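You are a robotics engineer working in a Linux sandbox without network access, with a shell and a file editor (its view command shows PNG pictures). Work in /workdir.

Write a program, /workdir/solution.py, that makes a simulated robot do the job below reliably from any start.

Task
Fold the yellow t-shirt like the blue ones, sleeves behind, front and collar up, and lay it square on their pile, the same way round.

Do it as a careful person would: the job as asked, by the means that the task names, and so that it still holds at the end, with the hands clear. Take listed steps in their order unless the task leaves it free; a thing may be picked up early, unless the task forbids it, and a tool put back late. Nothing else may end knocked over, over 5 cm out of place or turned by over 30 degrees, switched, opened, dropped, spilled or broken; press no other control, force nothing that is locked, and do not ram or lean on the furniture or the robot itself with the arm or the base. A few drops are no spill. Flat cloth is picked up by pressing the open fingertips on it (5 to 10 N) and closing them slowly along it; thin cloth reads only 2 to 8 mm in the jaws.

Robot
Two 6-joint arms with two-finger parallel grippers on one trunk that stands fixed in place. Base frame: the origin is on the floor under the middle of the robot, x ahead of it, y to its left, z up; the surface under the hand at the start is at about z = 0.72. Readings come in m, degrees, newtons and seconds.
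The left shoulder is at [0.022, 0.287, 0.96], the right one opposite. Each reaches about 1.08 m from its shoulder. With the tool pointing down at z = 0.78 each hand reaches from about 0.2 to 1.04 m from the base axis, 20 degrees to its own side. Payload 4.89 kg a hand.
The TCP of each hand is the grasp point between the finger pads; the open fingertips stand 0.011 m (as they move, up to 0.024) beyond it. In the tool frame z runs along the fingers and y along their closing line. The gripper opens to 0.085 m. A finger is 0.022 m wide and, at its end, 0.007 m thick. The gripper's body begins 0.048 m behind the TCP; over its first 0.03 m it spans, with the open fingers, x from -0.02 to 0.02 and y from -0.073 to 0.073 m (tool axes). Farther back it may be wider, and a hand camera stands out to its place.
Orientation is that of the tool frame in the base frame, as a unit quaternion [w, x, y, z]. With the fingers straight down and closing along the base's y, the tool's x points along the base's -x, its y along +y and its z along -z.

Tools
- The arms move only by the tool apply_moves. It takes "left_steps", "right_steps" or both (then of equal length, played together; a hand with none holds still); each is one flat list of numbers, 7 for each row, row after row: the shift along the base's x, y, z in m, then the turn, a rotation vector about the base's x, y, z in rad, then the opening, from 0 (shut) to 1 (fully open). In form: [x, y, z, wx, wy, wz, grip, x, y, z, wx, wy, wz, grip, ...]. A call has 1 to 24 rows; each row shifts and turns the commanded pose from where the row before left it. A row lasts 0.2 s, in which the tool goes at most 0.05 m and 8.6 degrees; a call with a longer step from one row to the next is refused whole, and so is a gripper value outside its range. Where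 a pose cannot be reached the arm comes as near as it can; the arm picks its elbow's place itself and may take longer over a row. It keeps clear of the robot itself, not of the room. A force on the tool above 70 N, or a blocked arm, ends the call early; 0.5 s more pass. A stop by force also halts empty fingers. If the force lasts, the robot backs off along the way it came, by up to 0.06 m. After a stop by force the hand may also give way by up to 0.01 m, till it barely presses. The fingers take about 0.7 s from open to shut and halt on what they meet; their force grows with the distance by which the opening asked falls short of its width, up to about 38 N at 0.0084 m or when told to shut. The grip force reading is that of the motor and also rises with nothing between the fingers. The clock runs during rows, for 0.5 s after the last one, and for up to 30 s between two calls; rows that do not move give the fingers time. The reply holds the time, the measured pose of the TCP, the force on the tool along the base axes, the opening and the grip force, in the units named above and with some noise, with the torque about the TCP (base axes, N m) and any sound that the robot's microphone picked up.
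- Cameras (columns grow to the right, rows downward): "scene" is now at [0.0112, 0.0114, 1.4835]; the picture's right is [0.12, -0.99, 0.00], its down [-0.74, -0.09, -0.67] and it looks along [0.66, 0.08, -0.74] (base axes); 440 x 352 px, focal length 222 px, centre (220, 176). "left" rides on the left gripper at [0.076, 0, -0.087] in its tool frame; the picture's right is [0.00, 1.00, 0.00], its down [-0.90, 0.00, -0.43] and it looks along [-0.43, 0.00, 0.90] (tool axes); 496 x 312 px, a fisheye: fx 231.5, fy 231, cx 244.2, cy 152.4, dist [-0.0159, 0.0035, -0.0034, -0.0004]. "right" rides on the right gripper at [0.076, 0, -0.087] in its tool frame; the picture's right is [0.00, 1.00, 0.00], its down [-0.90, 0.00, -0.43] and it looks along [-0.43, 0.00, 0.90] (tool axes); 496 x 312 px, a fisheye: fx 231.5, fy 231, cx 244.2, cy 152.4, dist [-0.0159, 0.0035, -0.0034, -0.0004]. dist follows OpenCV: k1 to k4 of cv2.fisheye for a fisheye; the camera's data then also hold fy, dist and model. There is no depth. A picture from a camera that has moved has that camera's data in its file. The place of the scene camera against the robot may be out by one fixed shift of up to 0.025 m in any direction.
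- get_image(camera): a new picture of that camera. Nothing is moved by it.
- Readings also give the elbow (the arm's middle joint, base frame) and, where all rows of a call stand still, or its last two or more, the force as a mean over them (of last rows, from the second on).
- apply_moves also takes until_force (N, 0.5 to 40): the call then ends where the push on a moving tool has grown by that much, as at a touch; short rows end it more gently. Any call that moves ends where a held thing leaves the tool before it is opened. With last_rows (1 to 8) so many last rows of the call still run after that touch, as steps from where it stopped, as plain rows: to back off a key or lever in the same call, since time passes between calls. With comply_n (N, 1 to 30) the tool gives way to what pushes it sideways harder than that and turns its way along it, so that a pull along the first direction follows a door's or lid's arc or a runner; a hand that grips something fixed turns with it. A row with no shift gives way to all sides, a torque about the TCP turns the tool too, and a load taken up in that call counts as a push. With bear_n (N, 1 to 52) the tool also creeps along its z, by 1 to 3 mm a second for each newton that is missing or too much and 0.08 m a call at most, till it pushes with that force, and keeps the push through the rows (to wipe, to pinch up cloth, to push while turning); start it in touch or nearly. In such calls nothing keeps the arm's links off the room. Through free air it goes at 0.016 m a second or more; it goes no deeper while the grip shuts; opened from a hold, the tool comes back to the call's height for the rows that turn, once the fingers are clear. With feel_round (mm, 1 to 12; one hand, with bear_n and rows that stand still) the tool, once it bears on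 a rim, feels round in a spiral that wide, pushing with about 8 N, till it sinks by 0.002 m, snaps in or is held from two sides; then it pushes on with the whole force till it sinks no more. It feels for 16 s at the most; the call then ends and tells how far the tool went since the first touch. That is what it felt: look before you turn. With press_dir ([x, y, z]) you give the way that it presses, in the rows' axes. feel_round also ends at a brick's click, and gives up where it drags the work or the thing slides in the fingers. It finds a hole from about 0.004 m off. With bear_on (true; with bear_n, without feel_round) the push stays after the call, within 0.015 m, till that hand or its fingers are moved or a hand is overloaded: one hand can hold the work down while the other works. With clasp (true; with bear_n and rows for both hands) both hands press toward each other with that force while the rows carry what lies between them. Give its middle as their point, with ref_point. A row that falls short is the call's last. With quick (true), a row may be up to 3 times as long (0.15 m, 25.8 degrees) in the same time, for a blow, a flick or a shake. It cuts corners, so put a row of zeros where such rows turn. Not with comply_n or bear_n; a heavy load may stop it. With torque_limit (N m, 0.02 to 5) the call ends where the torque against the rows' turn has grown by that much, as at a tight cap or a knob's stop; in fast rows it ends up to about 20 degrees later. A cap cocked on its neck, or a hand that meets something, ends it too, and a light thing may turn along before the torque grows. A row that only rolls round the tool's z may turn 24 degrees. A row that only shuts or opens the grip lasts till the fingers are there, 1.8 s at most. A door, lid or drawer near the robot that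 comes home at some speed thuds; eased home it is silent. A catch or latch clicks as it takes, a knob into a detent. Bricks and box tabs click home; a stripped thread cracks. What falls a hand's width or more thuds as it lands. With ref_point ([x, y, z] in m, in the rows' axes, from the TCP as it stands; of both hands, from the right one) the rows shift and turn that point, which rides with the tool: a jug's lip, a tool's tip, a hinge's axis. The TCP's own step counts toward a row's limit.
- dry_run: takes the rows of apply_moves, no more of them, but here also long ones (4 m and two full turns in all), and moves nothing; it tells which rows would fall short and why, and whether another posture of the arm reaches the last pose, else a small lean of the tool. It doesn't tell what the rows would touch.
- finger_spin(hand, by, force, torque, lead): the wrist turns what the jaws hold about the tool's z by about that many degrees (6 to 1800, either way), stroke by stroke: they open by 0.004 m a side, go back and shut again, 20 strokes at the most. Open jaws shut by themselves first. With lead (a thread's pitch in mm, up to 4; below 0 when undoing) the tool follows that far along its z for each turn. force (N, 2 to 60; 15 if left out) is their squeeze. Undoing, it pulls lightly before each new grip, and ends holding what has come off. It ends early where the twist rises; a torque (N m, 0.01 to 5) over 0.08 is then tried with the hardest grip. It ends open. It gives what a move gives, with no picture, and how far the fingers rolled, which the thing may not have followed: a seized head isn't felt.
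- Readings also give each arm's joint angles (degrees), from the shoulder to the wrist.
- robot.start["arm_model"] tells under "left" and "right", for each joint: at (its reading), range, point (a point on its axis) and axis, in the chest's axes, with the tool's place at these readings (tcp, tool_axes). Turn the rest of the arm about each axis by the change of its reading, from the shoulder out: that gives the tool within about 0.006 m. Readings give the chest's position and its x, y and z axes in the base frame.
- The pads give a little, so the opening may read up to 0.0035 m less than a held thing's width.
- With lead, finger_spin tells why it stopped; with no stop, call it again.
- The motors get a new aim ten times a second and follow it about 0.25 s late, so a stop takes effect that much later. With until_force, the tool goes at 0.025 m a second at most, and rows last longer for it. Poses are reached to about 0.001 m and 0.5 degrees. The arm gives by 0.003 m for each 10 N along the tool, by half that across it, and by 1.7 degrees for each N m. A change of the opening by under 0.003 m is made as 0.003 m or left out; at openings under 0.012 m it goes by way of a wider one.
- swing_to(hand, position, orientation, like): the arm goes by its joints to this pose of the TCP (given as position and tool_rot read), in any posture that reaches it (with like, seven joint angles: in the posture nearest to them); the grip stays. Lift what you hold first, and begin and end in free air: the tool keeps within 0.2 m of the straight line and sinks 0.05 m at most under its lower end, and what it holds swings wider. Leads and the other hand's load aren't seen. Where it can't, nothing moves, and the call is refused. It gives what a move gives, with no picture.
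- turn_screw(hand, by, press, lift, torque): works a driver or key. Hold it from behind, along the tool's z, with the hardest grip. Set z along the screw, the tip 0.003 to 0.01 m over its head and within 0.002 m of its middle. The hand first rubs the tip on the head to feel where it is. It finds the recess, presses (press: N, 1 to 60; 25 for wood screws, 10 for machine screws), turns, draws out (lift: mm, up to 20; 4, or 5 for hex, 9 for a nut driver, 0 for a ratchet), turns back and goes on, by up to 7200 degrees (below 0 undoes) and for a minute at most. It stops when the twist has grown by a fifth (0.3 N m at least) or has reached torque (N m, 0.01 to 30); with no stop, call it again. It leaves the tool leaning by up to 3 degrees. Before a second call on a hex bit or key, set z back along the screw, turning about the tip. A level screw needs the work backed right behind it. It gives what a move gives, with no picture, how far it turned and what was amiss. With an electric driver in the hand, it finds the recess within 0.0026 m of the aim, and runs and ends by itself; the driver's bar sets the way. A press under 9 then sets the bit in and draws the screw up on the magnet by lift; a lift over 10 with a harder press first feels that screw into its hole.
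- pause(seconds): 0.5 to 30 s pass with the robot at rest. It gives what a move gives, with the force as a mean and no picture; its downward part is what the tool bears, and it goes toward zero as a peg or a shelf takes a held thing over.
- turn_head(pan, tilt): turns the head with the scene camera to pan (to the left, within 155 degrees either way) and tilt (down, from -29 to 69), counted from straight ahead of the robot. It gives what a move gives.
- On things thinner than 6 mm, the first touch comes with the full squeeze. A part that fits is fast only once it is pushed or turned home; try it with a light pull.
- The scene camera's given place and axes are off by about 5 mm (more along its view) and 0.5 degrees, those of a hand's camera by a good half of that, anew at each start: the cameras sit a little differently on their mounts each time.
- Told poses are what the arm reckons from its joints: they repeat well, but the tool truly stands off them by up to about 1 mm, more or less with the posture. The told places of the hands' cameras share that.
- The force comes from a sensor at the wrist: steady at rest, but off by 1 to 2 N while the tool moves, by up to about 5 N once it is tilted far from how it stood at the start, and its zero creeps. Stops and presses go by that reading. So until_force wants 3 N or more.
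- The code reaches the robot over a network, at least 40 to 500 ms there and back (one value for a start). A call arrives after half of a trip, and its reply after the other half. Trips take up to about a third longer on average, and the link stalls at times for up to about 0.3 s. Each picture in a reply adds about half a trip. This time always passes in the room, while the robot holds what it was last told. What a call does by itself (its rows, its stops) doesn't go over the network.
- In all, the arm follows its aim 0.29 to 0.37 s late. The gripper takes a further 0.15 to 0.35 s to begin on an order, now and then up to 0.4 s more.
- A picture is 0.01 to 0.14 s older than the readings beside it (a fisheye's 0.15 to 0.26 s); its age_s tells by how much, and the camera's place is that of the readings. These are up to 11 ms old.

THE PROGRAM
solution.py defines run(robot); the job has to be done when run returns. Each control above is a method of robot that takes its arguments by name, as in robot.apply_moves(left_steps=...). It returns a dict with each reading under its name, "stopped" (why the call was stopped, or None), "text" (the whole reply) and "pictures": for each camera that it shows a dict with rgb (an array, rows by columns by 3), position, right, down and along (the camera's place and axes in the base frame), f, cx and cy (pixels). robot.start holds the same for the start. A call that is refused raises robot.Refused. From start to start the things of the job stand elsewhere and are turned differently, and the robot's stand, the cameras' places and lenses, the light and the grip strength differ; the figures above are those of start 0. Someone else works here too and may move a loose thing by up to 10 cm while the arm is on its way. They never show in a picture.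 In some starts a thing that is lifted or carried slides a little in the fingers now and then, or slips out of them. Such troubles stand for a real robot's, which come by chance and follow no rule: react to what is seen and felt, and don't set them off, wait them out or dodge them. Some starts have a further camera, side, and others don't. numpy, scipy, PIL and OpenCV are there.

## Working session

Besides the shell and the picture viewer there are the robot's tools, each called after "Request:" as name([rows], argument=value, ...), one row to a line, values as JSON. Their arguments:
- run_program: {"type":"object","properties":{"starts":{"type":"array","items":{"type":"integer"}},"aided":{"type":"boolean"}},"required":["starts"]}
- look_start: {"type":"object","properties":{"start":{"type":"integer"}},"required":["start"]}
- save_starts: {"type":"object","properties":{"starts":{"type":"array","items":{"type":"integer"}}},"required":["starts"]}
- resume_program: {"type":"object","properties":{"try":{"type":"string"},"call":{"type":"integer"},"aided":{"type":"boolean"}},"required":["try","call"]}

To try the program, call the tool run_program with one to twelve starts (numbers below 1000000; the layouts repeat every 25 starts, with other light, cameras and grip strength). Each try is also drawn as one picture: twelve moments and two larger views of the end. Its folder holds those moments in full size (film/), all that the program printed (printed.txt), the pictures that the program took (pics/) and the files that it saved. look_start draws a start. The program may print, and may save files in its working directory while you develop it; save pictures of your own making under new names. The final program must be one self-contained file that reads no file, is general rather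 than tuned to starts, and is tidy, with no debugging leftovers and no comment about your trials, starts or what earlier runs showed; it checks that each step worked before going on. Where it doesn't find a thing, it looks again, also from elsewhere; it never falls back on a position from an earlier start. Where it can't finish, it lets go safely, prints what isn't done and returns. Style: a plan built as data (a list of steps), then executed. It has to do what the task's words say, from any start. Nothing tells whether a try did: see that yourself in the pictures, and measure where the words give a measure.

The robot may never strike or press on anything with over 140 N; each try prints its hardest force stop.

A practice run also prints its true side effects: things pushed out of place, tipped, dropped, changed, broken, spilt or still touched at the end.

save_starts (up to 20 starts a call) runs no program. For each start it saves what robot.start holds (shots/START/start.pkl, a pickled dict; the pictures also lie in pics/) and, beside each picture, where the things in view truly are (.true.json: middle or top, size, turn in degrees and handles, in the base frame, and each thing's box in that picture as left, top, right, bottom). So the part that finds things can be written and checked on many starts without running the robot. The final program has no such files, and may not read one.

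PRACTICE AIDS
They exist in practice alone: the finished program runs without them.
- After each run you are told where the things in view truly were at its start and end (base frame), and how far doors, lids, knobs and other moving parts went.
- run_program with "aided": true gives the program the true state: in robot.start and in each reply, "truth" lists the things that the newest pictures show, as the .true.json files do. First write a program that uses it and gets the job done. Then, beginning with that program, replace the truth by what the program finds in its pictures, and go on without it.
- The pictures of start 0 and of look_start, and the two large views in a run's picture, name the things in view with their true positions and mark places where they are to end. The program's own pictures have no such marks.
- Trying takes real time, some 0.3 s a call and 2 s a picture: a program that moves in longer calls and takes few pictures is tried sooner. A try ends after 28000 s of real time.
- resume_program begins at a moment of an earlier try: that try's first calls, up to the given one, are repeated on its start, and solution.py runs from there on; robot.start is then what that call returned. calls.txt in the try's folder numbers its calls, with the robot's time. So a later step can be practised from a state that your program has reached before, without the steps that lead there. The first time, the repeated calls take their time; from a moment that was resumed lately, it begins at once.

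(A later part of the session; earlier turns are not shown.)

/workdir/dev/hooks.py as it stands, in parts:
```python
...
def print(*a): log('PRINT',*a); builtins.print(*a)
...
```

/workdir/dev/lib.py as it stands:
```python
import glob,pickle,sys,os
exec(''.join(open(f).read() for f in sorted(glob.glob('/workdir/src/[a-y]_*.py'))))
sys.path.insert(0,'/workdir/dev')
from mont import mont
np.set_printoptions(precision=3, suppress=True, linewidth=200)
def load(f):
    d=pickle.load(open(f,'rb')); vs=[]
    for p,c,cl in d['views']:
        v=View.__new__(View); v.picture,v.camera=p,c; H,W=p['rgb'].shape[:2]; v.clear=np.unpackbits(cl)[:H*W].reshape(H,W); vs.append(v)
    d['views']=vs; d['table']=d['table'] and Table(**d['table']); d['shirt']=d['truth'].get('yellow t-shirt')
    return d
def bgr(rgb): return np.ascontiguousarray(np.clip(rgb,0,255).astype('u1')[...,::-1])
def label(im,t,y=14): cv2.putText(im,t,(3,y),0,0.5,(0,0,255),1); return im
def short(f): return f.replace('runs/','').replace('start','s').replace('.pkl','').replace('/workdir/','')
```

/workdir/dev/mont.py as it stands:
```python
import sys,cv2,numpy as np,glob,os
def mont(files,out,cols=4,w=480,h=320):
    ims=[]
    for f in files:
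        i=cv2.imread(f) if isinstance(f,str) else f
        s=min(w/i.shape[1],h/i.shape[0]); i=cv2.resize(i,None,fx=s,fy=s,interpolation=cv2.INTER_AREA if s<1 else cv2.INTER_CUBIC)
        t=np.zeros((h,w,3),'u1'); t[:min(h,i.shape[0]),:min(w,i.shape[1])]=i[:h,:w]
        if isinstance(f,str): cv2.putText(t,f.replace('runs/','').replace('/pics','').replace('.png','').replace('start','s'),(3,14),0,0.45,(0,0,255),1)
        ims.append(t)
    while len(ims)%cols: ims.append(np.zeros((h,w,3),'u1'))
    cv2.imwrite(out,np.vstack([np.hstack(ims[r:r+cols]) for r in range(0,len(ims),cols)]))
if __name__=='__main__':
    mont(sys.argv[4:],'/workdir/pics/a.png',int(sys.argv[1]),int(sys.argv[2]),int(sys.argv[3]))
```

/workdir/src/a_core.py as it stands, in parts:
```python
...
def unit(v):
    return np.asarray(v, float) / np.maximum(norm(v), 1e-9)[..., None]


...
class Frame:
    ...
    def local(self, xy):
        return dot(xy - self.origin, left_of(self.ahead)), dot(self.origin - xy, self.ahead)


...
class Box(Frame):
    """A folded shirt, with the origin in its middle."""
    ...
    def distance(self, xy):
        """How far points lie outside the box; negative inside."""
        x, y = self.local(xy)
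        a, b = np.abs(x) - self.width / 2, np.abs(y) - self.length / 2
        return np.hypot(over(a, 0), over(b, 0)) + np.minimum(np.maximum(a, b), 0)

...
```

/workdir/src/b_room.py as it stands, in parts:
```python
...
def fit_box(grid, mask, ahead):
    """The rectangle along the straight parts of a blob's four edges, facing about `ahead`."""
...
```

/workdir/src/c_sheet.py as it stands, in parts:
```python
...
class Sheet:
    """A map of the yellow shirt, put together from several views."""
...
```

```bash
cd /workdir && cat src/f_job.py; cat dev/hooks.py dev/var.py dev/sum.sh dev/res.py dev/ed.py
```

```text
# ---------------------------------------------------------------- the job

FOLDED_WIDTH = 0.935


class Job(Cell):
    """The steps of the job. Each one looks at what it has done, and raises a Setback if that will not do."""

    def __init__(self, robot):
        super().__init__(robot)
        self.shirt = self.packet = self.hand = self.lead_side = None
        self.aim = Aim()

    # ---- finding things

    def scan(self, find, views=()):
        """Find something in the given views, or else by turning the head about."""
        views, found = list(views), None
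        for pan in (None, 0, -45, 45, -90, 90):
            if pan is not None:
                self.arms.reading = self.robot.turn_head(pan=pan, tilt=45)
                views += self.shoot("scene")
            found = find(views) if views else None
            if found is not None:
                break
        return found, views

    def survey(self):
        """Find the shirt, the table and the pile."""
        first = [] if self.sheet else [View(self.robot.start["pictures"][camera], camera, self.robot.start)
                                       for camera in ("scene", *HANDS)]
        heap, views = self.scan(find_yellow, first)
        if heap is None:
            raise Setback("the yellow shirt is nowhere to be seen")
        close = self.look(heap, HANDS, 0.52)
        if self.table is None:
            self.table, views = self.scan(lambda views: find_table(views, heap), views + close)
        if self.table is None:
            raise Setback("the table's edges are not to be seen")
        self.sheet = Sheet(close, heap, self.table, 0.015)
        if self.pile is None:
            self.find_pile(views)

    def find_pile(self, views=()):
        spot, _ = self.scan(lambda views: find_blue(views, self.table), views)
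        for height in (0.38, 0.48) if spot is not None else ():
            hand = self.best_hand(spot)
            views = [view for aside in (-0.11, 0.0) for view in self.look(spot, [hand], height, aside)]
            if len(views) == 2 and (pile := measure_pile(views[1], spot, pile_height(views, spot), self.table)):
                self.pile = pile
                return
        raise Setback("the pile of blue shirts is not to be seen")

    def recover(self):
        """Let go, look at the shirt and the pile anew, and take a shirt that lies on the pile off it."""
        self.release_all()
        if self.pile:
            try:
                self.see(self.sheet.centre)
            except Setback:
                self.survey()
            if self.pile.distance(self.sheet.centre) < -0.03 and self.sheet.area < 0.06:
                self.draw_off_pile()
            if self.pile.distance(self.sheet.outline).min() > 0.01:
                self.check_pile()

    # ---- spreading the shirt out

    def spread_out(self):
        """Hang the shirt from one end and lay it down, till it lies flat and face down where it can be folded."""
        holds = [None, None]
        for _ in range(10):
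            tracer = Tracer(self.sheet)
            yoke = tracer.find(YOKE, NECK)
            free = shoulders_free(self.sheet, yoke)
            self.shirt = flat_shirt(self.sheet, yoke)
            if self.shirt and not face_up(yoke) and self.folding_effort(self.shirt) < (8.0 if holds[-1] else 3.0):
                return
            tail = self.shirt or tracer.find(TAIL, HEM, yoke.ahead if free else None)
            ends = {"shoulders": free and shoulder_grips(yoke), "hem": (self.shirt or tail.score > 0.6) and hem_grips(self.sheet, tail)}
            ends = {end: grips for end, grips in ends.items() if grips and can_take(grips) and holds[-2:] != [end, end]}
            end = min(ends, key=lambda end: sum(radius(hand, grip.edge) for hand, grip in ends[end].items()), default=None)
            holds.append(end)
            if end:
                self.lay_by_end(ends[end], end == "shoulders", shake=not free)
            else:
                self.lay_by_far_tips()
        raise Setback("the shirt would not lie flat")

    def folding_effort(self, shirt):
        """How awkward it is to fold shirts that lie flat at these places."""
        cost = 0.0
        for side in (1, -1):
            for x, y in ((0.05, 0.0), *SLEEVE[1:3], (HALF_WIDTH, 0.3), (HALF_WIDTH, LENGTH)):
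                room = self.room(shirt.place(side * x, y))
                cost += 30 * over(0.01, room) + 0.5 * over(0.06, room)
            cost += np.min([way(shirt, side, hand) for way in (side_effort, lone_effort) for hand in HANDS], 0)
        options = []
        for side in (1, -1):
            hem, collar, fold = ({hand: shirt.place(side * SIDE[hand] * 0.068, y) for hand in HANDS} for y in (LENGTH, 0.02, 0.21))
            options.append(pair_effort(hem) + 0.5 * pair_effort(collar) + pair_effort(fold, 0.1) + 0.5 * sum(
                pinch_effort(hand, spots[hand], shirt.ahead) for hand in HANDS for spots in (hem, fold)))
        return cost + np.minimum(*options)

    def lay_by_end(self, grips, collar_first, shake):
        """Hang the shirt from both corners of one end, and lay it down with that end away from the robot."""
        spots = {hand: grip.spot for hand, grip in grips.items()}
        line = spots["left"] - spots["right"]
        half = norm(line) / 2 + 0.002 + 0.011 * abs(unit(line) @ grips["left"].inward)
        drop = 0.03 + SHOULDER[1] * collar_first

        def wish(ends, ways):
            return self.folding_effort(Frame(ends + drop * ways, ways) if collar_first else
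                                       Frame(ends - (LENGTH - drop) * ways, -ways))

        lay = self.plan_lay({hand: SIDE[hand] * half for hand in HANDS}, LENGTH - drop, HALF_WIDTH, wish, self.sheet.centre)
        self.pinch({hand: replace(grip, turn=self.turn_for(lay, spots)) for hand, grip in grips.items()})
        self.hoist(lay)
        if shake:
            self.shake()
        self.lay_down(lay)
        self.let_go(HANDS, dict.fromkeys(HANDS, WIPE * lay.way))
        self.see(lay.end - 0.42 * lay.hang * lay.way)

    def far_tip(self, origin, hands):
        """The hand and the grip for the tip of the outline that is farthest from a point and within reach."""
        outline = self.sheet.outline
        worth = np.array([norm(outline - origin) - 0.02 * effort(hand, outline) - 0.005 * radius(hand, outline)
                          - 2 * over(0.0, self.room(outline)) for hand in hands])
        i, j = np.unravel_index(worth.argmax(), worth.shape)
        return hands[i], Grip(outline[j], self.sheet.inward(outline[j]), 0.035, top=0.02 if self.sheet.area > 0.036 else 0.04)

    def trail(self, origin, hang, wish):
        """Hang the shirt from its tip farthest from a point, and lay it out long."""
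        hand, grip = self.far_tip(origin, HANDS)
        lay = self.plan_lay({hand: 0.0}, hang, 0.13, lambda ends, ways: wish(hand, ends, ends - hang * ways), self.sheet.centre)
        self.pinch({hand: grip})
        self.hoist(lay)
        self.lay_down(lay)
        self.check_hold([hand])
        return hand, lay

    def lay_by_far_tips(self):
        """What hangs lowest is a corner: find two corners that way, and spread the shirt between them."""
        origin = self.sheet.centre
        if self.sheet.area < 0.07:
            hand, lay = self.trail(origin, 0.42, lambda hand, ends, lows: 2 * np.minimum(
                *(effort(either, lows + 0.05 * outward(either, lows)) for either in HANDS)))
            self.let_go([hand])
            origin = lay.end
            self.see(lay.end - 0.18 * lay.way, level=0.01)
        hand, lay = self.trail(origin, 0.47, lambda hand, ends, lows: 2 * pair_effort(
            {hand: ends, OTHER[hand]: lows + 0.06 * outward(OTHER[hand], lows)}))
        self.see(lay.end - 0.34 * lay.way, [OTHER[hand]], 0.42, 0.01)
        other, grip = self.far_tip(lay.end, [OTHER[hand]])
        self.pinch({other: grip})
        half = norm(grip.spot - lay.end) / 2 - 0.005
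        lay = self.plan_lay({hand: SIDE[hand] * half for hand in HANDS}, 0.31, 0.2, lambda ends, ways: sum(
            effort(hand, ends - 0.26 * ways + 0.08 * outward(hand, ends - 0.26 * ways)) for hand in HANDS), self.sheet.centre)
        self.hoist(lay)
        if all(map(self.arms.holds, HANDS)):
            lay = self.pull_taut(lay)
        self.lay_down(lay)
        self.let_go(HANDS)
        self.see(lay.end - 0.12 * lay.way)

    # ---- folding

    def see_in_place(self, flat_sides=()):
        """Look at the shirt and follow a small shift of it, by its collar and by the sides that still lie flat."""
        shirt = self.shirt
        before = {side: side_reach(self.sheet, shirt, side, WAIST) for side in flat_sides}
        self.see(shirt.place(0, LENGTH / 2), level=0.006)
        neck = Tracer(self.sheet).find(NECKLINE, NECK, shirt.ahead, slack=0.15).place(*NECK)
        shifts = [side * (side_reach(self.sheet, shirt, side, WAIST) - reach) for side, reach in before.items()]
        waist = shirt.place(np.mean(shifts or middle_at(self.sheet, shirt, [WAIST])), WAIST)
        if max(norm(neck - shirt.place(*NECK)), norm(waist - shirt.place(0, WAIST))) > 0.045:
            raise Setback("the shirt has shifted")
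        self.shirt = shirt_frame(neck, waist)

    def fold_side(self, side, first):
        """Fold a sleeve and its side of the body onto the back, by the cuff and the hem's corner: at once, or in turn."""
        shirt, half = self.shirt, FOLDED_WIDTH * self.pile.width / 2
        way, hand = min(((way, hand) for way in (side_effort, lone_effort) for hand in HANDS),
                        key=lambda option: option[0](shirt, side, option[1]))
        corner = next((y for y in np.arange(SIDE_END[1], 0.34, -0.01)
                       if side_reach(self.sheet, shirt, side, y + 0.01) > side_reach(self.sheet, shirt, side, WAIST) - 0.012), 0.34)

        def fold(holds, spring=0.0):
            creases = {hand: half - 0.006 - spring + (not first) * (half - side_reach(self.sheet, shirt, -side, y)) / 2
                       for hand, y in holds.items()}
            self.pinch({hand: Grip(shirt.place(side * side_reach(self.sheet, shirt, side, y), y), -side * left_of(shirt.ahead),
                                   0.026 if y < WAIST else 0.02) for hand, y in holds.items()})
            throws = {}
            for hand in holds:
                x, y = shirt.local(self.arms.position(hand)[:2])
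                target = shirt.place(side * (2 * creases[hand] + 0.006) - x, y)
                throws[hand] = Throw(target, 0.012 if first else 0.019) if y < WAIST else Throw(target, 0.012, 0.015)
            self.fold_over(throws, 0.22)

        if way is side_effort:
            fold({hand: CUFF[1], OTHER[hand]: corner})
        else:
            fold({hand: corner - 0.02}, 0.002)
            self.see(shirt.place(0, LENGTH / 2), level=0.006)
            fold({hand: CUFF[1]}, 0.008)
        self.see_in_place([-side] if first else [])
        edge = np.array([side_reach(self.sheet, self.shirt, side, y) for y in np.arange(0.06, 0.41, 0.02)])
        if np.abs(edge - half).max() > 0.035:
            raise Setback("the side did not fold straight")

    def fold_hem(self):
        """Bring the hem up to just behind the shoulders."""
        shirt = self.shirt
        low, high = (middle_at(self.sheet, shirt, ys) for ys in ((0.36, 0.38, 0.4), (0.06, 0.1, 0.14, 0.18)))
        self.pinch(end_grips(self.sheet, shirt, (low - 0.066, low + 0.066), 0.3, bite=0.035, top=0.025))
        held = {hand: shirt.local(self.arms.position(hand)[:2]) for hand in HANDS}
        self.fold_over({hand: Throw(shirt.place(x + high - low, 2 * self.pile.length + 0.012 - y), 0.025)
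                        for hand, (x, y) in held.items()}, 0.34)
        self.see_packet(shirt.place(high, 0.11), shirt.ahead, HANDS)
        if abs(self.packet.length - self.pile.length) > 0.045:
            raise Setback("the hem did not come up to the collar")

    def see_packet(self, target, ahead, hands, base=0.0):
        self.see(target, hands, 0.38 + base, 0.008 + base)
        box = fit_box(self.sheet.grid, self.sheet.mask, ahead)
        _, y = box.local(self.sheet.outline)
        self.packet = replace(box, origin=box.place(0, (y.min() + y.max()) / 2), length=np.ptp(y))

    def turn_over(self):
        """Hang the folded shirt from the corners of its fold and lay it front up."""
        packet, hand = self.packet, self.best_hand(self.pile.origin)
        half = max(packet.width / 2 - 0.022, 0.066)
        grips = end_grips(self.sheet, packet, (-half, half), 0.0, bite=0.035, rake=0.1, top=0.035)

        def wish(ends, ways):
            middle = ends - 0.08 * ways
            return (0.5 * np.abs(wrap(bearing(ways) - bearing(packet.ahead))) + 10 * over(radius(hand, middle), 0.84)
                    + 10 * over(0.18, self.pile.distance(middle)))

        lay = self.plan_lay({hand: (half + 0.002) * np.sign(packet.local(grip.edge)[0]) for hand, grip in grips.items()},
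                            0.2, 0.11, wish, packet.origin)
        turn = self.turn_for(lay, {hand: grip.spot for hand, grip in grips.items()})
        self.pinch({hand: replace(grip, turn=turn) for hand, grip in grips.items()}, lay.splay)
        self.hoist(lay)
        self.lay_down(lay, 0.025)
        self.check_hold(HANDS)
        self.let_go(HANDS, dict.fromkeys(HANDS, WIPE * lay.way))
        self.see_packet(lay.end - 0.08 * lay.way, -lay.way, [hand])

    def check_neat(self):
        if found := faults(self.sheet, self.packet, self.pile):
            raise Setback("the shirt is not folded neatly: " + ", ".join(found))

    # ---- onto the pile

    def check_pile(self):
        """Look at the pile again, since it may have been moved."""
        views = self.look(self.pile.origin, [self.best_hand(self.pile.origin)], 0.38)
        if views and (pile := measure_pile(views[0], self.pile.origin, self.pile.height, self.table)):
            self.pile = pile
        else:
            self.find_pile()

    def line_up(self):
        """Slide the folded shirt to where a straight pull on a corner of its fold takes it onto the pile."""
        self.check_neat()
        self.check_pile()
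        self.hand = hand = self.best_hand(self.pile.origin)
        options = []
        for side in (1, -1):
            start, cost = plan_approach(self, self.packet, hand, side, self.aim)
            options.append((cost + plan_slide(self, hand, self.packet, start)[2], side, start))
        _, self.lead_side, start = min(options, key=lambda option: option[0])
        for _ in range(3):
            self.slide(hand, *plan_slide(self, hand, self.packet, start)[:2])
            self.see_packet(start.origin, start.ahead, [hand])
            if norm(self.packet.origin - start.origin) < 0.025 and self.packet.ahead @ start.ahead > 0.97:
                return
        raise Setback("the folded shirt would not slide into line")

    def tow(self, hand, side, goal, heights):
        """Pull the folded shirt to a frame by a corner of its fold, at heights that go by the way done and left."""
        packet = self.packet
        diagonal, turn = unit(packet.fold_corner(side) - packet.origin), wrap(bearing(goal.ahead) - bearing(packet.ahead))
        edge = packet.origin + self.sheet.extent(packet.origin, diagonal, 0.012) * diagonal
        self.pinch({hand: Grip(edge, -diagonal, CORNER_BITE, rake=0.12, top=0.03, turn=turn)})
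        held, first = self.arms.pose[hand], self.aim.course(packet, side)
        stations, path, courses = plan_tow(hand, held.position[:2], first, goal.place(*packet.local(held.position[:2])), first + turn)
        rise, levels = np.minimum(stations / 0.1, 1), heights(stations, stations[-1] - stations)
        self.arms.move(*({hand: dict(position=at(path[i], levels[i]), yaw=held.yaw + courses[i] - first,
                                     tilt=held.tilt + rise[i] * (-0.2 * heading(courses[i]) - held.tilt))}
                         for i in range(1, len(path))))
        self.check_hold([hand])
        self.let_go([hand], {hand: WIPE * heading(courses[-1])})

    def draw_onto_pile(self):
        """Lift the leading corner over the pile, so that the rest follows smoothly, and set it on the pile's corner."""
        pile, side, aim = self.pile, self.lead_side, self.aim
        self.tow(self.hand, side, Frame(pile.place(side * aim.aside, aim.along), pile.ahead),
                 lambda done, left: 0.02 + np.minimum(done / 0.1, 1) * (pile.height + np.minimum(0.09, 1.7 * left - 0.004)))

    def draw_off_pile(self):
        hand, pile = self.best_hand(self.pile.origin), self.pile
        self.see_packet(pile.origin, pile.ahead, [hand], pile.height)
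        side, goal = plan_retreat(self, self.packet, hand)
        self.tow(hand, side, goal, lambda done, left: 0.02 + np.minimum(left / 0.15, 1) * (pile.height + 0.015))
        self.see_packet(goal.origin, goal.ahead, [hand])

    def check_stack(self):
        """Compare the shirt's edges and corners with the pile's; a miss corrects the aim for the next try."""
        pile, side = self.pile, self.lead_side
        self.see_packet(pile.origin, pile.ahead, [self.hand], pile.height)
        self.check_neat()
        half, signs = np.array([pile.width, pile.length]) / 2, np.array([(-1, -1), (-1, 1), (1, 1), (1, -1)])
        outline = np.transpose(pile.local(self.sheet.outline))
        corners = np.transpose(pile.local(self.packet.place(*(signs * [self.packet.width, self.packet.length] / 2).T)))
        if np.abs([outline.max(0) - half, outline.min(0) + half, *(corners - signs * half)]).max() > 0.022:
            self.aim = self.aim.corrected(self.packet, pile, side)
            raise Setback("the shirt does not lie square on the pile")


@dataclass
class Step:
    """`again_from` names the step to go back to after a setback."""
    name: str
    action: Callable
    arguments: tuple = ()
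    again_from: str = "spread the shirt out"


PLAN = [
    Step("find the shirt and the pile", Job.survey, again_from="find the shirt and the pile"),
    Step("spread the shirt out", Job.spread_out),
    Step("fold the first sleeve behind", Job.fold_side, (1, True)),
    Step("fold the second sleeve behind", Job.fold_side, (-1, False)),
    Step("fold the hem up", Job.fold_hem),
    Step("turn the shirt front up", Job.turn_over),
    Step("line it up beside the pile", Job.line_up),
    Step("draw it onto the pile", Job.draw_onto_pile),
    Step("see that it lies square", Job.check_stack, again_from="line it up beside the pile"),
]



# ======== development hooks
import pickle, time, traceback, builtins
np.set_printoptions(precision=3, suppress=True, linewidth=200)
def log(*a):
    with open('log.txt','a') as f: builtins.print(*a,file=f)
def print(*a): log('PRINT',*a); builtins.print(*a)
class Spy:
    def __init__(s,robot):
        s._r=robot; s.start=robot.start; s.Refused=robot.Refused; s.truth={}; s.n=0; s.t=robot.start.get('t',0); s.keep(robot.start); s.t0=time.time()
    def keep(s,rep):
        for t in rep.get('truth') or []:
            s.truth[t['name'] if 'size' not in t else 'pile%.2f'%t['centre'][2]]=t
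    def __getattr__(s,name):
        f=getattr(s._r,name)
        def call(**kw):
            if s.t-s.start.get('t',0)>globals().get('LIMIT',1e9): raise TimeoutError
            try: rep=f(**kw)
            except s.Refused as e: log('REFUSED',str(e)[:300]); raise
            s.n+=1; s.keep(rep); s.t=rep.get('t',s.t)
            who='/'.join(x.name for x in traceback.extract_stack()[-9:-1] if x.name not in('play','move','run','call','<module>','press','wrapped'))[-44:]
            if name=='get_image': log(' ',s.n,'pic',kw['camera'])
            else: log(' ',s.n,f"{s.t:.1f}",who,*[f"{h[0]}{np.array(rep[h+'_position'])} F{np.array(rep[h+'_force'])} o{rep[h+'_opening']*1000:.1f}" for h in HANDS if h+'_steps' in kw],(rep.get('stopped') or '')[:90],*[l[:170] for l in rep['text'].split('\n') if l and not l.startswith(('t:','left_','right_','chest','head','stopped')) and 'joints allow' not in l])
            return rep
        return call
    def shirt(s): return s.truth.get('yellow t-shirt')
SAVED=[0]; SPY=[None]
def save(cell,tag,views,**extra):
    SAVED[0]+=1; r=cell.robot
    log('SAVE',SAVED[0],tag,'call',r.n,{k:(np.round(v,3).tolist()) for k,v in (r.shirt() or {}).items() if k in('own_corners','lies_open','neck','top_z')})
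    pickle.dump(dict(tag=tag,views=[(v.picture,v.camera,np.packbits(v.clear)) for v in views],truth=dict(r.truth),table=cell.table and vars(cell.table),pile=cell.pile and vars(cell.pile),reading={k:v for k,v in cell.arms.reading.items() if k not in('pictures','text')},n=r.n,state=dict(shirt=cell.shirt and {k:np.asarray(x).tolist() for k,x in vars(cell.shirt).items()},packet=cell.packet and {k:np.asarray(x).tolist() for k,x in vars(cell.packet).items()},hand=cell.hand,lead_side=cell.lead_side and int(cell.lead_side)),**extra),open(f'v{SAVED[0]:02d}_{tag}.pkl','wb'))
def show(v):
    if isinstance(v,np.ndarray): return np.array2string(v) if v.size<9 else '..'
    if isinstance(v,(float,np.floating)): return f'{v:.3f}'
    if isinstance(v,Match): return f'M({show(v.origin)},{np.degrees(bearing(v.ahead)):.0f},s{v.score:.2f} '+' '.join(f'{(k if isinstance(k,str) else k[0])[:5]}{x:.2f}' for k,x in v.strokes.items())+')'
    if isinstance(v,Box): return f'B({show(v.origin)},{np.degrees(bearing(v.ahead)):.1f},{v.width:.3f}x{v.length:.3f},h{v.height:.3f})'
    if isinstance(v,Frame): return f'F({show(v.origin)},{np.degrees(bearing(v.ahead)):.1f})'
    if isinstance(v,(Lay,Grip,Table,Throw)): return type(v).__name__+'('+' '.join(f'{k}={show(x)}' for k,x in vars(v).items())+')'
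    if isinstance(v,dict): return '{'+' '.join(f'{k}:{show(x)}' for k,x in v.items())+'}'
    if isinstance(v,(list,tuple)): return '['+' '.join(map(show,v))+']'
    return str(v) if isinstance(v,(str,int,bool,np.bool_,type(None))) else '_'
def watch(owner,name,args=True,result=True):
    f=owner[name] if isinstance(owner,dict) else getattr(owner,name)
    def wrapped(*a,**k):
        if args: log(f'> [{SPY[0].n} {SPY[0].t:.0f}s]',name,*[x for x in map(show,a) if x!='_'],show(k) if k else '')
        out=f(*a,**k)
        if result: log('<',name,show(out))
        return out
    if isinstance(owner,dict): owner[name]=wrapped
    else: setattr(owner,name,wrapped)
    return wrapped
_sheet=Sheet.__init__
def _init(self,views,centre,table,height=0.004):
    self.views,self.level=list(views),height; _sheet(self,views,centre,table,height)
Sheet.__init__=_init
_see=Cell.see
def wrapped(self,*a,**k):
    out=_see(self,*a,**k); st=[x.name for x in traceback.extract_stack()[:-1] if x.name not in('wrapped','see_packet','see_in_place','lay_out')]
    save(self,st[-1],out.views,centre=out.grid.centre,level=out.level); log('  area %.3f hidden %d'%(out.area,len(out.hidden))); return out
Cell.see=wrapped
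_packet=Job.see_packet
def wrapped(self,*a,**k): _packet(self,*a,**k); log('  PACKET',show(self.packet))
Job.see_packet=wrapped
_mp=measure_pile
def measure_pile(view,centre,height,table):
    out=_mp(view,centre,height,table); log('PILE',show(out),[(k,np.round(t['centre'],3).tolist(),round(t['yaw']+90,1)) for k,t in SPY[0].truth.items() if k.startswith('pile')]); return out
_ph=pile_height
def pile_height(views,centre):
    SAVED[0]+=0; pickle.dump(dict(views=[(v.picture,v.camera,np.packbits(v.clear)) for v in views],truth=dict(SPY[0].truth),table=None,centre=centre),open(f'pile{SPY[0].n}.pkl','wb')); return _ph(views,centre)
def _setback(self,*a):
    Exception.__init__(self,*a); log('SETBACK',a,[f'{x.name}:{x.lineno}' for x in traceback.extract_stack()[-6:-1]])
Setback.__init__=_setback
for _n in WATCHED if 'WATCHED' in globals() else 'lay_by_end lay_by_far_tips trail pinch draw_off_pile fold_over slide hoist'.split(): watch(Job,_n,result=False)
_cs=Aim.corrected
def wrapped(*a): out=_cs(*a); log('AIM',out); return out
Aim.corrected=wrapped
watch(globals(),'plan_retreat',args=False)
for _n in ['pull_taut']: watch(Job,_n,args=False)
for _n in 'flat_shirt shoulders_free faults find_table plan_approach'.split(): watch(globals(),_n,args=False)
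watch(Tracer,'find',args=False)
for _s in PLAN: _s.action_name=_s.action.__name__; _s.action=watch({_s.action.__name__:_s.action},_s.action.__name__,result=False)
_run=run
def run(robot):
    SPY[0]=spy=Spy(robot)
    try: (globals().get('experiment') or _run)(spy)
    except TimeoutError: print('time limit')
    except Exception: log(traceback.format_exc()); builtins.print(traceback.format_exc()[-900:])
    log('END',spy.n,spy.t); builtins.print('t',round(spy.t),'calls',spy.n)
LIMIT=285
#!/bin/bash
# compact summary of run logs: dev/sum.sh 024 [starts]
r=$1; shift
for d in $(if [ $# -gt 0 ]; then for s in "$@"; do echo runs/${r}_start$s; done; else ls -d runs/${r}_start* | sort -t t -k3 -n; fi); do
echo "== ${d#runs/}"
grep -E "^SETBACK|PACKET|^< faults \[.+\]|^END|REFUSED|Error|stopped in" $d/log.txt | grep -v "changed by as much" | sed -E "s/\['run.*//; s/\[.wrapped.*//; s/,h0.000//" | cut -c1-${W:-170}
done
# usage: res.py FIRST_STEP LAST_STEP pkl...  -> dev/exp.py (resume harness)
import sys,pickle,numpy as np
first,last=sys.argv[1:3]; D={}
for f in sys.argv[3:]:
    d=pickle.load(open(f,'rb')); L=lambda v:{k:np.asarray(x).tolist() for k,x in v.items()}
    D[round(d['reading']['t'],2)]=(L(d['table']),L(d['pile']),np.asarray(d['centre']).tolist(),d.get('state'))
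    import re; n=d['n']; off=d.get('offset',0); print(f.split('/')[1],'call',n+off,'t',d['reading']['t'])
open('/workdir/dev/exp.py','w').write(f'''
RES={D!r}
def experiment(robot):
    t,p,c,state=RES[min(RES,key=lambda k:abs(k-robot.start['t']))]; A=lambda v:{{k:np.array(x) if isinstance(x,list) else x for k,x in v.items()}}
    job=Job(robot); job.table=Table(**A(t)); job.pile=Box(**A(p)); names=[s.action_name for s in PLAN]
    job.see(np.array(c))
    if {first!r} in ('brush_sleeves','fold_side'):
        tr=Tracer(job.sheet); y=tr.find(YOKE,NECK); job.shirt=flat_shirt(job.sheet,y)
    elif state:
        job.shirt=state['shirt'] and Frame(**A(state['shirt'])); job.packet=state['packet'] and Box(**A(state['packet'])); job.hand=state['hand']; job.lead_side=state['lead_side']
    i,j=names.index({first!r}),len(names)-names[::-1].index({last!r})
    try:
        for s in PLAN[i:j]: s.action(job,*s.arguments)
    except Setback as e: print('setback',e)
''')
A,B,C,D,E,F,Z=['/workdir/src/'+n for n in ('a_core.py','b_room.py','c_sheet.py','d_skills.py','e_plans.py','f_job.py','z_run.py')]
def sub(f,a,b,n=1):
    s=open(f).read(); assert s.count(a)>=1,(f,a); open(f,'w').write(s.replace(a,b) if n==0 else s.replace(a,b,n))
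def between(f,a,b,new):
    s=open(f).read(); i=s.index(a); j=s.index(b,i+1); open(f,'w').write(s[:i]+new+s[j:])
```

```bash
cd /workdir && dev/sum.sh 028; ls runs/028_start22; cat dev/t_final.py; cat dev/sheets.py
```

```text
== 028_start7
  PACKET B([0.713 0.309],-16.0,0.174x0.234)
  PACKET B([0.637 0.279],167.3,0.183x0.250)
  PACKET B([0.841 0.432],99.2,0.184x0.248)
  PACKET B([0.902 0.464],69.5,0.189x0.247)
  PACKET B([0.886 0.141],60.1,0.196x0.246)
END 106 228.1
== 028_start9
  PACKET B([ 0.615 -0.291],-162.3,0.173x0.228)
  PACKET B([ 0.611 -0.295],16.2,0.183x0.232)
< faults [something sticks out]
SETBACK ('the shirt is not folded neatly: something sticks out',) 
END 111 286.1
== 028_start10
  PACKET B([0.74  0.346],-10.4,0.171x0.235)
  PACKET B([0.633 0.308],166.6,0.192x0.260)
< faults [its size is off]
SETBACK ('the shirt is not folded neatly: its size is off',) 
END 112 286.4
== 028_start11
SETBACK ('the fingers caught no cloth',) 
END 126 288.2
== 028_start13
  PACKET B([0.584 0.012],179.6,0.172x0.221)
  PACKET B([0.599 0.008],-0.8,0.180x0.240)
  PACKET B([ 0.879 -0.364],27.7,0.182x0.242)
  PACKET B([ 0.717 -0.634],28.9,0.202x0.246)
< faults [its collar does not show in the middle]
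SETBACK ('the shirt is not folded neatly: its collar does not show in the middle',) 
  PACKET B([ 0.716 -0.635],29.4,0.203x0.247)
  PACKET B([ 0.539 -0.461],-37.0,0.192x0.236)
  PACKET B([ 0.871 -0.352],28.5,0.201x0.238)
END 131 285.7
== 028_start14
  PACKET B([ 0.592 -0.005],178.8,0.179x0.225)
  PACKET B([ 0.646 -0.01 ],-0.1,0.185x0.232)
  PACKET B([ 0.928 -0.196],22.3,0.186x0.236)
  PACKET B([ 0.744 -0.447],19.4,0.194x0.238)
END 95 211.5
== 028_start16
END 113 287.6
== 028_start18
  PACKET B([ 0.608 -0.005],-179.2,0.173x0.223)
  PACKET B([ 0.638 -0.006],6.0,0.179x0.234)
  PACKET B([ 0.942 -0.315],12.5,0.178x0.234)
  PACKET B([ 0.71  -0.531],16.6,0.188x0.236)
END 95 229.1
== 028_start19
END 115 287.3
== 028_start20
SETBACK ("the arms are in each other's way",) ['fold_side:1617', 'fold:1607', 'wrapped:1828', 'pinch:1036', 'plan_pinches:1030']
SETBACK ("the arms are in each other's way",) ['fold_side:1617', 'fold:1607', 'wrapped:1828', 'pinch:1036', 'plan_pinches:1030']
SETBACK ("the arms are in each other's way",) ['fold_side:1617', 'fold:1607', 'wrapped:1828', 'pinch:1036', 'plan_pinches:1030']
SETBACK ("the arms are in each other's way",) ['fold_side:1617', 'fold:1607', 'wrapped:1828', 'pinch:1036', 'plan_pinches:1030']
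SETBACK ("the arms are in each other's way",) ['fold_side:1617', 'fold:1607', 'wrapped:1828', 'pinch:1036', 'plan_pinches:1030']
SETBACK ("the arms are in each other's way",) ['fold_side:1617', 'fold:1607', 'wrapped:1828', 'pinch:1036', 'plan_pinches:1030']
SETBACK ("the arms are in each other's way",) ['fold_side:1617', 'fold:1607', 'wrapped:1828', 'pinch:1036', 'plan_pinches:1030']
SETBACK ("the arms are in each other's way",) ['fold_side:1617', 'fold:1607', 'wrapped:1828', 'pinch:1036', 'plan_pinches:1030']
SETBACK ("the arms are in each other's way",) ['fold_side:1617', 'fold:1607', 'wrapped:1828', 'pinch:1036', 'plan_pinches:1030']
END 81 155.3
== 028_start21
  PACKET B([0.673 0.016],-178.8,0.177x0.211)
  PACKET B([0.692 0.008],-2.5,0.175x0.224)
  PACKET B([ 1.074 -0.525],-16.6,0.177x0.221)
  PACKET B([ 0.791 -0.677],-30.5,0.183x0.225)
SETBACK ('the shirt does not lie square on the pile',) ['<module>:74', 'run:1867', 'run:1772', 'wrapped:1828', 'check_stack:1735']
  PACKET B([ 0.792 -0.676],-29.9,0.183x0.226)
  PACKET B([ 0.689 -0.382],-39.7,0.181x0.224)
  PACKET B([ 1.075 -0.53 ],-19.2,0.184x0.225)
  PACKET B([ 0.802 -0.664],-26.1,0.194x0.222)
END 113 251.1
== 028_start22
  PACKET B([0.652 0.002],-176.3,0.176x0.217)
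  PACKET B([0.693 0.019],6.6,0.183x0.223)
  PACKET B([ 0.986 -0.187],15.1,0.182x0.219)
  PACKET B([ 0.845 -0.464],11.9,0.196x0.225)
END 85 212.2
calls.txt
film
film.png
log.txt
pics
pile7.pkl
printed.txt
solution.py
v01_lay_by_far_tips.pkl
v02_lay_by_far_tips.pkl
v03_lay_by_far_tips.pkl
v04_lay_by_end.pkl
v05_fold_side.pkl
v06_fold_side.pkl
v07_fold_hem.pkl
v08_turn_over.pkl
v09_line_up.pkl
v10_check_stack.pkl
exec(open('/workdir/dev/lib.py').read())
for f in sys.argv[1:]:
    d=load(f); t=d['truth']; top=max((v for k,v in t.items() if k.startswith('pile')),key=lambda v:v['centre'][2]); P=Frame(np.array(top['centre'][:2]),heading(np.radians(top['yaw']+90)))
    m=Box(**d['pile']); sh=Sheet(d['views'],d['centre'],d['table'],d['level']); b=fit_box(sh.grid,sh.mask,m.ahead); y=d['shirt']
    L=lambda p:np.round(np.array(P.local(np.array(p[:2])))*1000).astype(int); x,yy=P.local(sh.outline)
    print(short(f)[:9],'pile',L(m.origin),'%.1f'%np.degrees(wrap(bearing(m.ahead)-bearing(P.ahead))),'%.3f %.3f h%.3f'%(m.width,m.length,m.height),'| box',L(b.origin),'%.1f'%np.degrees(wrap(bearing(b.ahead)-bearing(P.ahead))),'%.3f %.3f'%(b.width,b.length),'ext x',np.round([x.min()*1e3,x.max()*1e3]),'y',np.round([yy.min()*1e3,yy.max()*1e3]),'| true mid',L(y['centre']),'neck',L(y['neck']),'hem',*[(*L(c),round(c[2]*1e3-762)) for c in y['own_corners'][:2]],'top',round(y['top_z']*1e3-762))
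exec(open('/workdir/dev/lib.py').read())
cols,w=int(sys.argv[1]),int(sys.argv[2]); ims=[]; H=int(os.environ.get('H',150))
def face(t):
    c=np.array(t['own_corners'])[:,:2]; return 'up' if sum(c[i-1,0]*c[i,1]-c[i,0]*c[i-1,1] for i in range(4))>0 else 'dn'
for f in sys.argv[3:]:
    d=load(f)
    try: sh=Sheet(d['views'],d['centre'],d['table'],d.get('level',0.004))
    except Exception as e: print(f,e); continue
    m=(sh.points.min(0)+sh.points.max(0))/2
    c=sh.grid.pixel(m).astype(int).clip(H,sh.grid.size-H)-H; im=cv2.resize(bgr(sh.rgb[c[1]:c[1]+2*H,c[0]:c[0]+2*H]),(w,w),interpolation=cv2.INTER_CUBIC)
    t=d['shirt']
    if t and not os.environ.get('BARE'):
        for k,p in zip('12abN',t['own_corners']+[t['neck']]):
            q=((sh.grid.pixel(np.array(p[:2]))-c+.5)*w/2/H).astype(int); cv2.circle(im,tuple(q),2,(255,0,0),-1); cv2.putText(im,k,tuple(q+3),0,0.35,(255,0,0),1)
    cv2.putText(im,short(f).replace('lay_by_','')[1:]+' %s'%(t and face(t) or ''),(2,11),0,0.4,(0,0,255),1); ims.append(im)
mont(ims,'/workdir/pics/a.png',cols,w,w)
```

```bash
cd /workdir && rm -f pics/a.png; ls runs/028_start{7,13,14,18,21,22}/v*{line_up,check_stack}.pkl; BARE=1 H=90 python dev/sheets.py 4 360 runs/028_start22/v09* runs/028_start22/v10* $(ls runs/028_start13/v*line_up.pkl | head -1) $(ls runs/028_start13/v*check_stack.pkl| head -1) runs/028_start14/v*line_up.pkl runs/028_start14/v*check_stack.pkl runs/028_start18/v*line_up.pkl runs/028_start18/v*check_stack.pkl; python dev/t_final.py runs/028_start{7,13,14,18,21,22}/v*check_stack.pkl
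```

```text
runs/028_start13/v12_line_up.pkl
runs/028_start13/v13_check_stack.pkl
runs/028_start13/v17_line_up.pkl
runs/028_start14/v10_line_up.pkl
runs/028_start14/v11_check_stack.pkl
runs/028_start18/v10_line_up.pkl
runs/028_start18/v11_check_stack.pkl
runs/028_start21/v09_line_up.pkl
runs/028_start21/v10_check_stack.pkl
runs/028_start21/v14_line_up.pkl
runs/028_start21/v15_check_stack.pkl
runs/028_start22/v09_line_up.pkl
runs/028_start22/v10_check_stack.pkl
runs/028_start7/v11_line_up.pkl
runs/028_start7/v12_line_up.pkl
runs/028_start7/v13_check_stack.pkl
028_s7/v1 pile [2 3] -0.6 0.194 0.229 h0.036 | box [13  6] 0.1 0.196 0.234 ext x [-86. 120.] y [-118.  128.] | true mid [21 16] neck [   9 -110] hem (np.int64(102), np.int64(-66), 0) (np.int64(-3), np.int64(-45), 13) top 45
028_s13/v pile [ 1 -1] -0.6 0.189 0.228 h0.030 | box [4 0] -1.1 0.202 0.231 ext x [-107.  116.] y [-128.  120.] | true mid [8 8] neck [ -23 -115] hem (np.int64(83), np.int64(-85), 1) (np.int64(-29), np.int64(-66), 12) top 38
028_s14/v pile [ 0 -1] 0.0 0.188 0.228 h0.039 | box [-1 -7] -2.6 0.194 0.223 ext x [-99. 106.] y [-130.  112.] | true mid [4 4] neck [  -1 -116] hem (np.int64(62), np.int64(-98), 1) (np.int64(-41), np.int64(-74), 14) top 34
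028_s18/v pile [ 4 -3] -1.7 0.189 0.228 h0.033 | box [11  2] 0.6 0.188 0.227 ext x [-84. 111.] y [-119.  118.] | true mid [16  4] neck [  15 -116] hem (np.int64(81), np.int64(-76), 11) (np.int64(-17), np.int64(-62), 2) top 35
028_s21/v pile [-1  1] 0.2 0.188 0.230 h0.033 | box [-17   2] -7.5 0.183 0.216 ext x [-119.   79.] y [-116.  120.] | true mid [-11   6] neck [ -38 -101] hem (np.int64(17), np.int64(-95), 5) (np.int64(-52), np.int64(-77), 13) top 36
028_s21/v pile [0 0] -0.3 0.189 0.230 h0.033 | box [-1 -2] -3.1 0.194 0.217 ext x [-107.  100.] y [-115.  110.] | true mid [2 1] neck [-20 -99] hem (np.int64(33), np.int64(-101), 10) (np.int64(-35), np.int64(-79), 20) top 40
028_s22/v pile [-1 -2] 0.0 0.188 0.228 h0.033 | box [-9  0] -0.1 0.196 0.215 ext x [-109.  102.] y [-114.  110.] | true mid [-3  8] neck [ -20 -103] hem (np.int64(59), np.int64(-109), 1) (np.int64(-46), np.int64(-90), 8) top 34
```

View /workdir/pics/a.png

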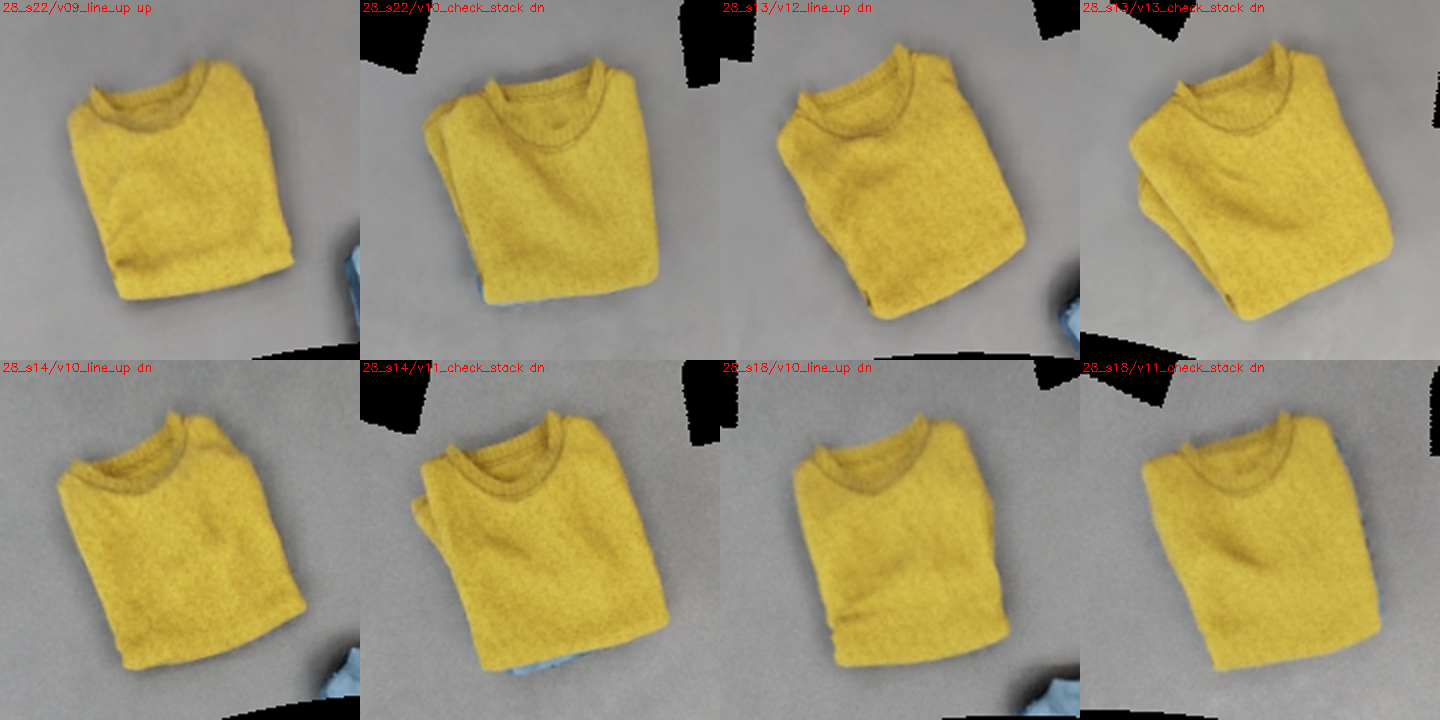

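```bash
cd /workdir && cat dev/lib.py; cat > dev/t_shear.py <<'E'
exec(open('/workdir/dev/lib.py').read())
import glob,re
for f in sys.argv[1:]:
    n=int(re.search(r'/v(\d+)_',f).group(1)); g=glob.glob(f[:f.rindex('/')]+'/v%02d_*.pkl'%(n-1))
    if not g or 'line_up' not in g[0]: continue
    out=[]
    for p in (g[0],f):
        d=load(p); y=d['shirt']; sh=Sheet(d['views'],d['centre'],d['table'],d['level']); pile=Box(**d['pile'])
        if not y: break
        nk=np.array(y['neck'][:2]); c=np.array(y['centre'][:2])
        b=fit_box(sh.grid,sh.mask,unit(nk-c)); s=(d.get('state') or {}).get('lead_side') or 0
        hm=np.mean([q[:2] for q in y['own_corners'][:2]],0)
        X,Y=b.local(sh.outline)
        out.append((s*b.local(nk)[0]*1e3,s*b.local(hm)[0]*1e3,b.local(nk)[1]*1e3,b.local(hm)[1]*1e3,b.width*1e3,np.ptp(X)*1e3,np.ptp(Y)*1e3,b.distance(sh.outline).max()*1e3,sh.area/b.width/b.length*100))
    if len(out)==2: print(short(f)[:12],s,' | '.join('neck %3d hem %3d  y %4d %4d w %3d ext %3d len %3d out %2d fill %3d'%o for o in out),' shear %d'%((out[1][0]-out[1][1])-(out[0][0]-out[0][1])))
E
python dev/t_shear.py runs/02[3-8]_start*/v*check_stack.pkl
```

```text
import glob,pickle,sys,os
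exec(''.join(open(f).read() for f in sorted(glob.glob('/workdir/src/[a-y]_*.py'))))
sys.path.insert(0,'/workdir/dev')
from mont import mont
np.set_printoptions(precision=3, suppress=True, linewidth=200)
def load(f):
    d=pickle.load(open(f,'rb')); vs=[]
    for p,c,cl in d['views']:
        v=View.__new__(View); v.picture,v.camera=p,c; H,W=p['rgb'].shape[:2]; v.clear=np.unpackbits(cl)[:H*W].reshape(H,W); vs.append(v)
    d['views']=vs; d['table']=d['table'] and Table(**d['table']); d['shirt']=d['truth'].get('yellow t-shirt')
    return d
def bgr(rgb): return np.ascontiguousarray(np.clip(rgb,0,255).astype('u1')[...,::-1])
def label(im,t,y=14): cv2.putText(im,t,(3,y),0,0.5,(0,0,255),1); return im
def short(f): return f.replace('runs/','').replace('start','s').replace('.pkl','').replace('/workdir/','')
024_s0/v12_c 0 neck   0 hem   0  y -100  -80 w 184 ext 187 len 220 out 10 fill  96 | neck   0 hem   0  y -100  -97 w 191 ext 195 len 224 out 10 fill  97  shear 0
024_s14/v13_ 0 neck   0 hem   0  y -100  -95 w 192 ext 213 len 220 out 14 fill  99 | neck   0 hem   0  y  -99 -102 w 188 ext 214 len 222 out 21 fill 100  shear 0
024_s5/v12_c 0 neck   0 hem   0  y -108  -73 w 196 ext 202 len 234 out 10 fill  95 | neck   0 hem   0  y -101  -84 w 203 ext 204 len 230 out 10 fill  97  shear 0
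024_s6/v12_c 0 neck   0 hem   0  y -102 -108 w 194 ext 201 len 218 out 14 fill  96 | neck   0 hem   0  y  -89 -110 w 202 ext 219 len 225 out 10 fill  96  shear 0
027_s15/v10_ -1 neck   4 hem  12  y -120  -53 w 190 ext 201 len 243 out  9 fill  96 | neck  11 hem   0  y -123  -58 w 194 ext 200 len 248 out  5 fill  97  shear 18
028_s13/v13_ -1 neck   2 hem  -4  y -119  -54 w 182 ext 188 len 242 out  9 fill  96 | neck  24 hem -23  y -115  -74 w 202 ext 222 len 246 out 12 fill  95  shear 41
028_s14/v11_ -1 neck -11 hem   1  y -109  -60 w 186 ext 191 len 235 out 12 fill  96 | neck  -5 hem -15  y -109  -78 w 193 ext 206 len 237 out 13 fill  99  shear 22
028_s18/v11_ -1 neck  -9 hem   1  y -116  -60 w 177 ext 185 len 234 out  9 fill  96 | neck  -2 hem -20  y -117  -70 w 187 ext 194 len 236 out  6 fill  96  shear 28
028_s21/v10_ -1 neck   4 hem   4  y -109  -79 w 176 ext 182 len 220 out  9 fill  98 | neck   6 hem -11  y -104  -87 w 183 ext 199 len 225 out 14 fill  98  shear 17
028_s21/v15_ -1 neck  10 hem  -2  y  -99  -87 w 183 ext 184 len 224 out 16 fill  96 | neck  13 hem  -5  y  -97  -88 w 194 ext 206 len 222 out  8 fill  96  shear 5
028_s22/v10_ -1 neck  -4 hem   5  y -105  -78 w 182 ext 187 len 219 out  7 fill  97 | neck  10 hem -15  y -102  -99 w 196 ext 210 len 224 out 13 fill  97  shear 36
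028_s7/v13_c -1 neck  -8 hem -28  y -119  -52 w 189 ext 194 len 247 out 13 fill  93 | neck   4 hem -36  y -116  -62 w 196 ext 206 len 245 out  8 fill  97  shear 19
```

```bash
cd /workdir && ls runs | tr '\n' ' '; echo; diff <(sed -n '/def tow/,/def check_stack/p;/def draw_onto_pile/,/def check_stack/p' bak/src_027/f_job.py) /dev/null | head -60; grep -n -A22 "def draw_onto_pile" bak/src_024/f_job.py; ls dev pics | tr '\n' ' '
```

```text
002_start1 004_start0 005_start0 005_start1 005_start11 005_start8 006_start1 007_start0 008_start0 008_start1 008_start10 008_start11 008_start12 008_start13 008_start2 008_start21 008_start24 008_start3 008_start7 008_start9 009_start0 009_start1 009_start10 009_start11 009_start12 009_start13 009_start2 009_start21 009_start24 009_start3 009_start7 009_start9 010_start9 011_start9 012_start9 013_start9 014_start9 015_start9 016_start9 017_start9 018_start9 019_start9 020_start9 021_start9 022_start9 023_start0 023_start1 023_start10 023_start11 023_start2 023_start3 023_start4 023_start5 023_start6 023_start7 023_start8 023_start9 024_start0 024_start1 024_start10 024_start13 024_start14 024_start2 024_start3 024_start4 024_start5 024_start6 024_start8 024_start9 025_start14 026_start3 027_start1 027_start10 027_start11 027_start14 027_start15 027_start17 027_start18 027_start2 027_start20 027_start22 027_start7 027_start9 028_start10 028_start11 028_start13 028_start14 028_start16 028_start18 028_start19 028_start20 028_start21 028_start22 028_start7 028_start9 
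1,19d0
<     def draw_onto_pile(self):
<         """Lift the leading corner over the pile, so that the rest follows smoothly, and set it on the pile's corner."""
<         hand, packet, pile = self.hand, self.packet, self.pile
<         first = unit(packet.fold_corner(self.lead_side) - packet.origin)
<         turn = wrap(bearing(pile.ahead) - bearing(packet.ahead)) + 0.045 * self.lead_side
<         edge = packet.origin + self.sheet.extent(packet.origin, first, 0.012) * first
<         self.pinch({hand: Grip(edge, -first, CORNER_BITE, rake=0.12, top=0.03, turn=turn)})
<         held = self.arms.pose[hand]
<         end = pile.place(*packet.local(held.position[:2])) + 0.005 * self.lead_side * left_of(pile.ahead)
<         stations, path, courses = plan_tow(hand, held.position[:2], bearing(first), end, bearing(first) + turn)
<         rise = np.minimum(stations / 0.1, 1)
<         heights = 0.02 + rise * (pile.height + np.minimum(0.11, 0.016 + 1.7 * (stations[-1] - stations)) - 0.02)
<         self.arms.move(*({hand: dict(position=at(path[i], heights[i]), yaw=held.yaw + courses[i] - courses[0],
<                                      tilt=held.tilt + rise[i] * (-0.2 * heading(courses[i]) - held.tilt))}
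<                          for i in range(1, len(path))))
<         self.check_hold([hand])
<         self.let_go([hand], {hand: WIPE * heading(courses[-1])})
< 
<     def check_stack(self):
262:    def draw_onto_pile(self):
263-        """Lift the leading corner over the pile, so that the rest follows smoothly, and set it on the pile's corner."""
264-        hand, packet, pile = self.hand, self.packet, self.pile
265-        first = unit(packet.fold_corner(self.lead_side) - packet.origin)
266-        turn = wrap(bearing(pile.ahead) - bearing(packet.ahead))
267-        edge = packet.origin + self.sheet.extent(packet.origin, first, 0.012) * first
268-        self.pinch({hand: Grip(edge, -first, CORNER_BITE, rake=0.12, top=0.03, turn=turn)})
269-        held = self.arms.pose[hand]
270-        end = pile.place(*packet.local(held.position[:2]))
271-        stations, path, courses = plan_tow(hand, held.position[:2], bearing(first), end, bearing(first) + turn)
272-        rise = np.minimum(stations / 0.1, 1)
273-        heights = 0.02 + rise * (pile.height + np.minimum(0.11, 0.016 + 1.7 * (stations[-1] - stations)) - 0.02)
274-        self.arms.move(*({hand: dict(position=at(path[i], heights[i]), yaw=held.yaw + courses[i] - courses[0],
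275-                                     tilt=held.tilt + rise[i] * (-0.2 * heading(courses[i]) - held.tilt))}
276-                         for i in range(1, len(path))))
277-        self.check_hold([hand])
278-        self.let_go([hand], {hand: heading(courses[-1])})
279-
280-    def check_stack(self):
281-        pile = self.pile
282-        self.see_packet(pile.origin, pile.ahead, [self.hand], pile.height)
283-        self.check_neat()
284-        corners = np.array([(-1, -1), (-1, 1), (1, 1), (1, -1)]) / 2
dev: after.sh ed.py exp.py hooks.py layouts.pkl lib.py lim.py mk.sh mock.py mont.py raw.py res.py sheets.py sleeves.py strip.py sum.sh t_edge.py t_faults.py t_feas.py t_final.py t_flat.py t_lay.py t_layouts.py t_pile.py t_pile0.py t_plan.py t_rec.py t_ridge.py t_shear.py t_table.py t_two.py tables.pkl var.py  pics: a.png b.png m1.png m2.png m3.png 
```

```bash
cd /workdir && for r in 013 016 018 020 021 022; do echo "=== $r"; sed -n '/^def experiment/,$p' runs/${r}_start9/solution.py | cut -c1-190 | head -32; tail -3 runs/${r}_start9/printed.txt | cut -c1-200; done 2>&1 | head -150
```

```text
=== 013
wall 388
=== 016
wall 168
=== 018
<run_path>.Setback: the right hand did not get where it was sent
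wall 242
=== 020
wall 224
=== 021
wall 205
=== 022
wall 262
```

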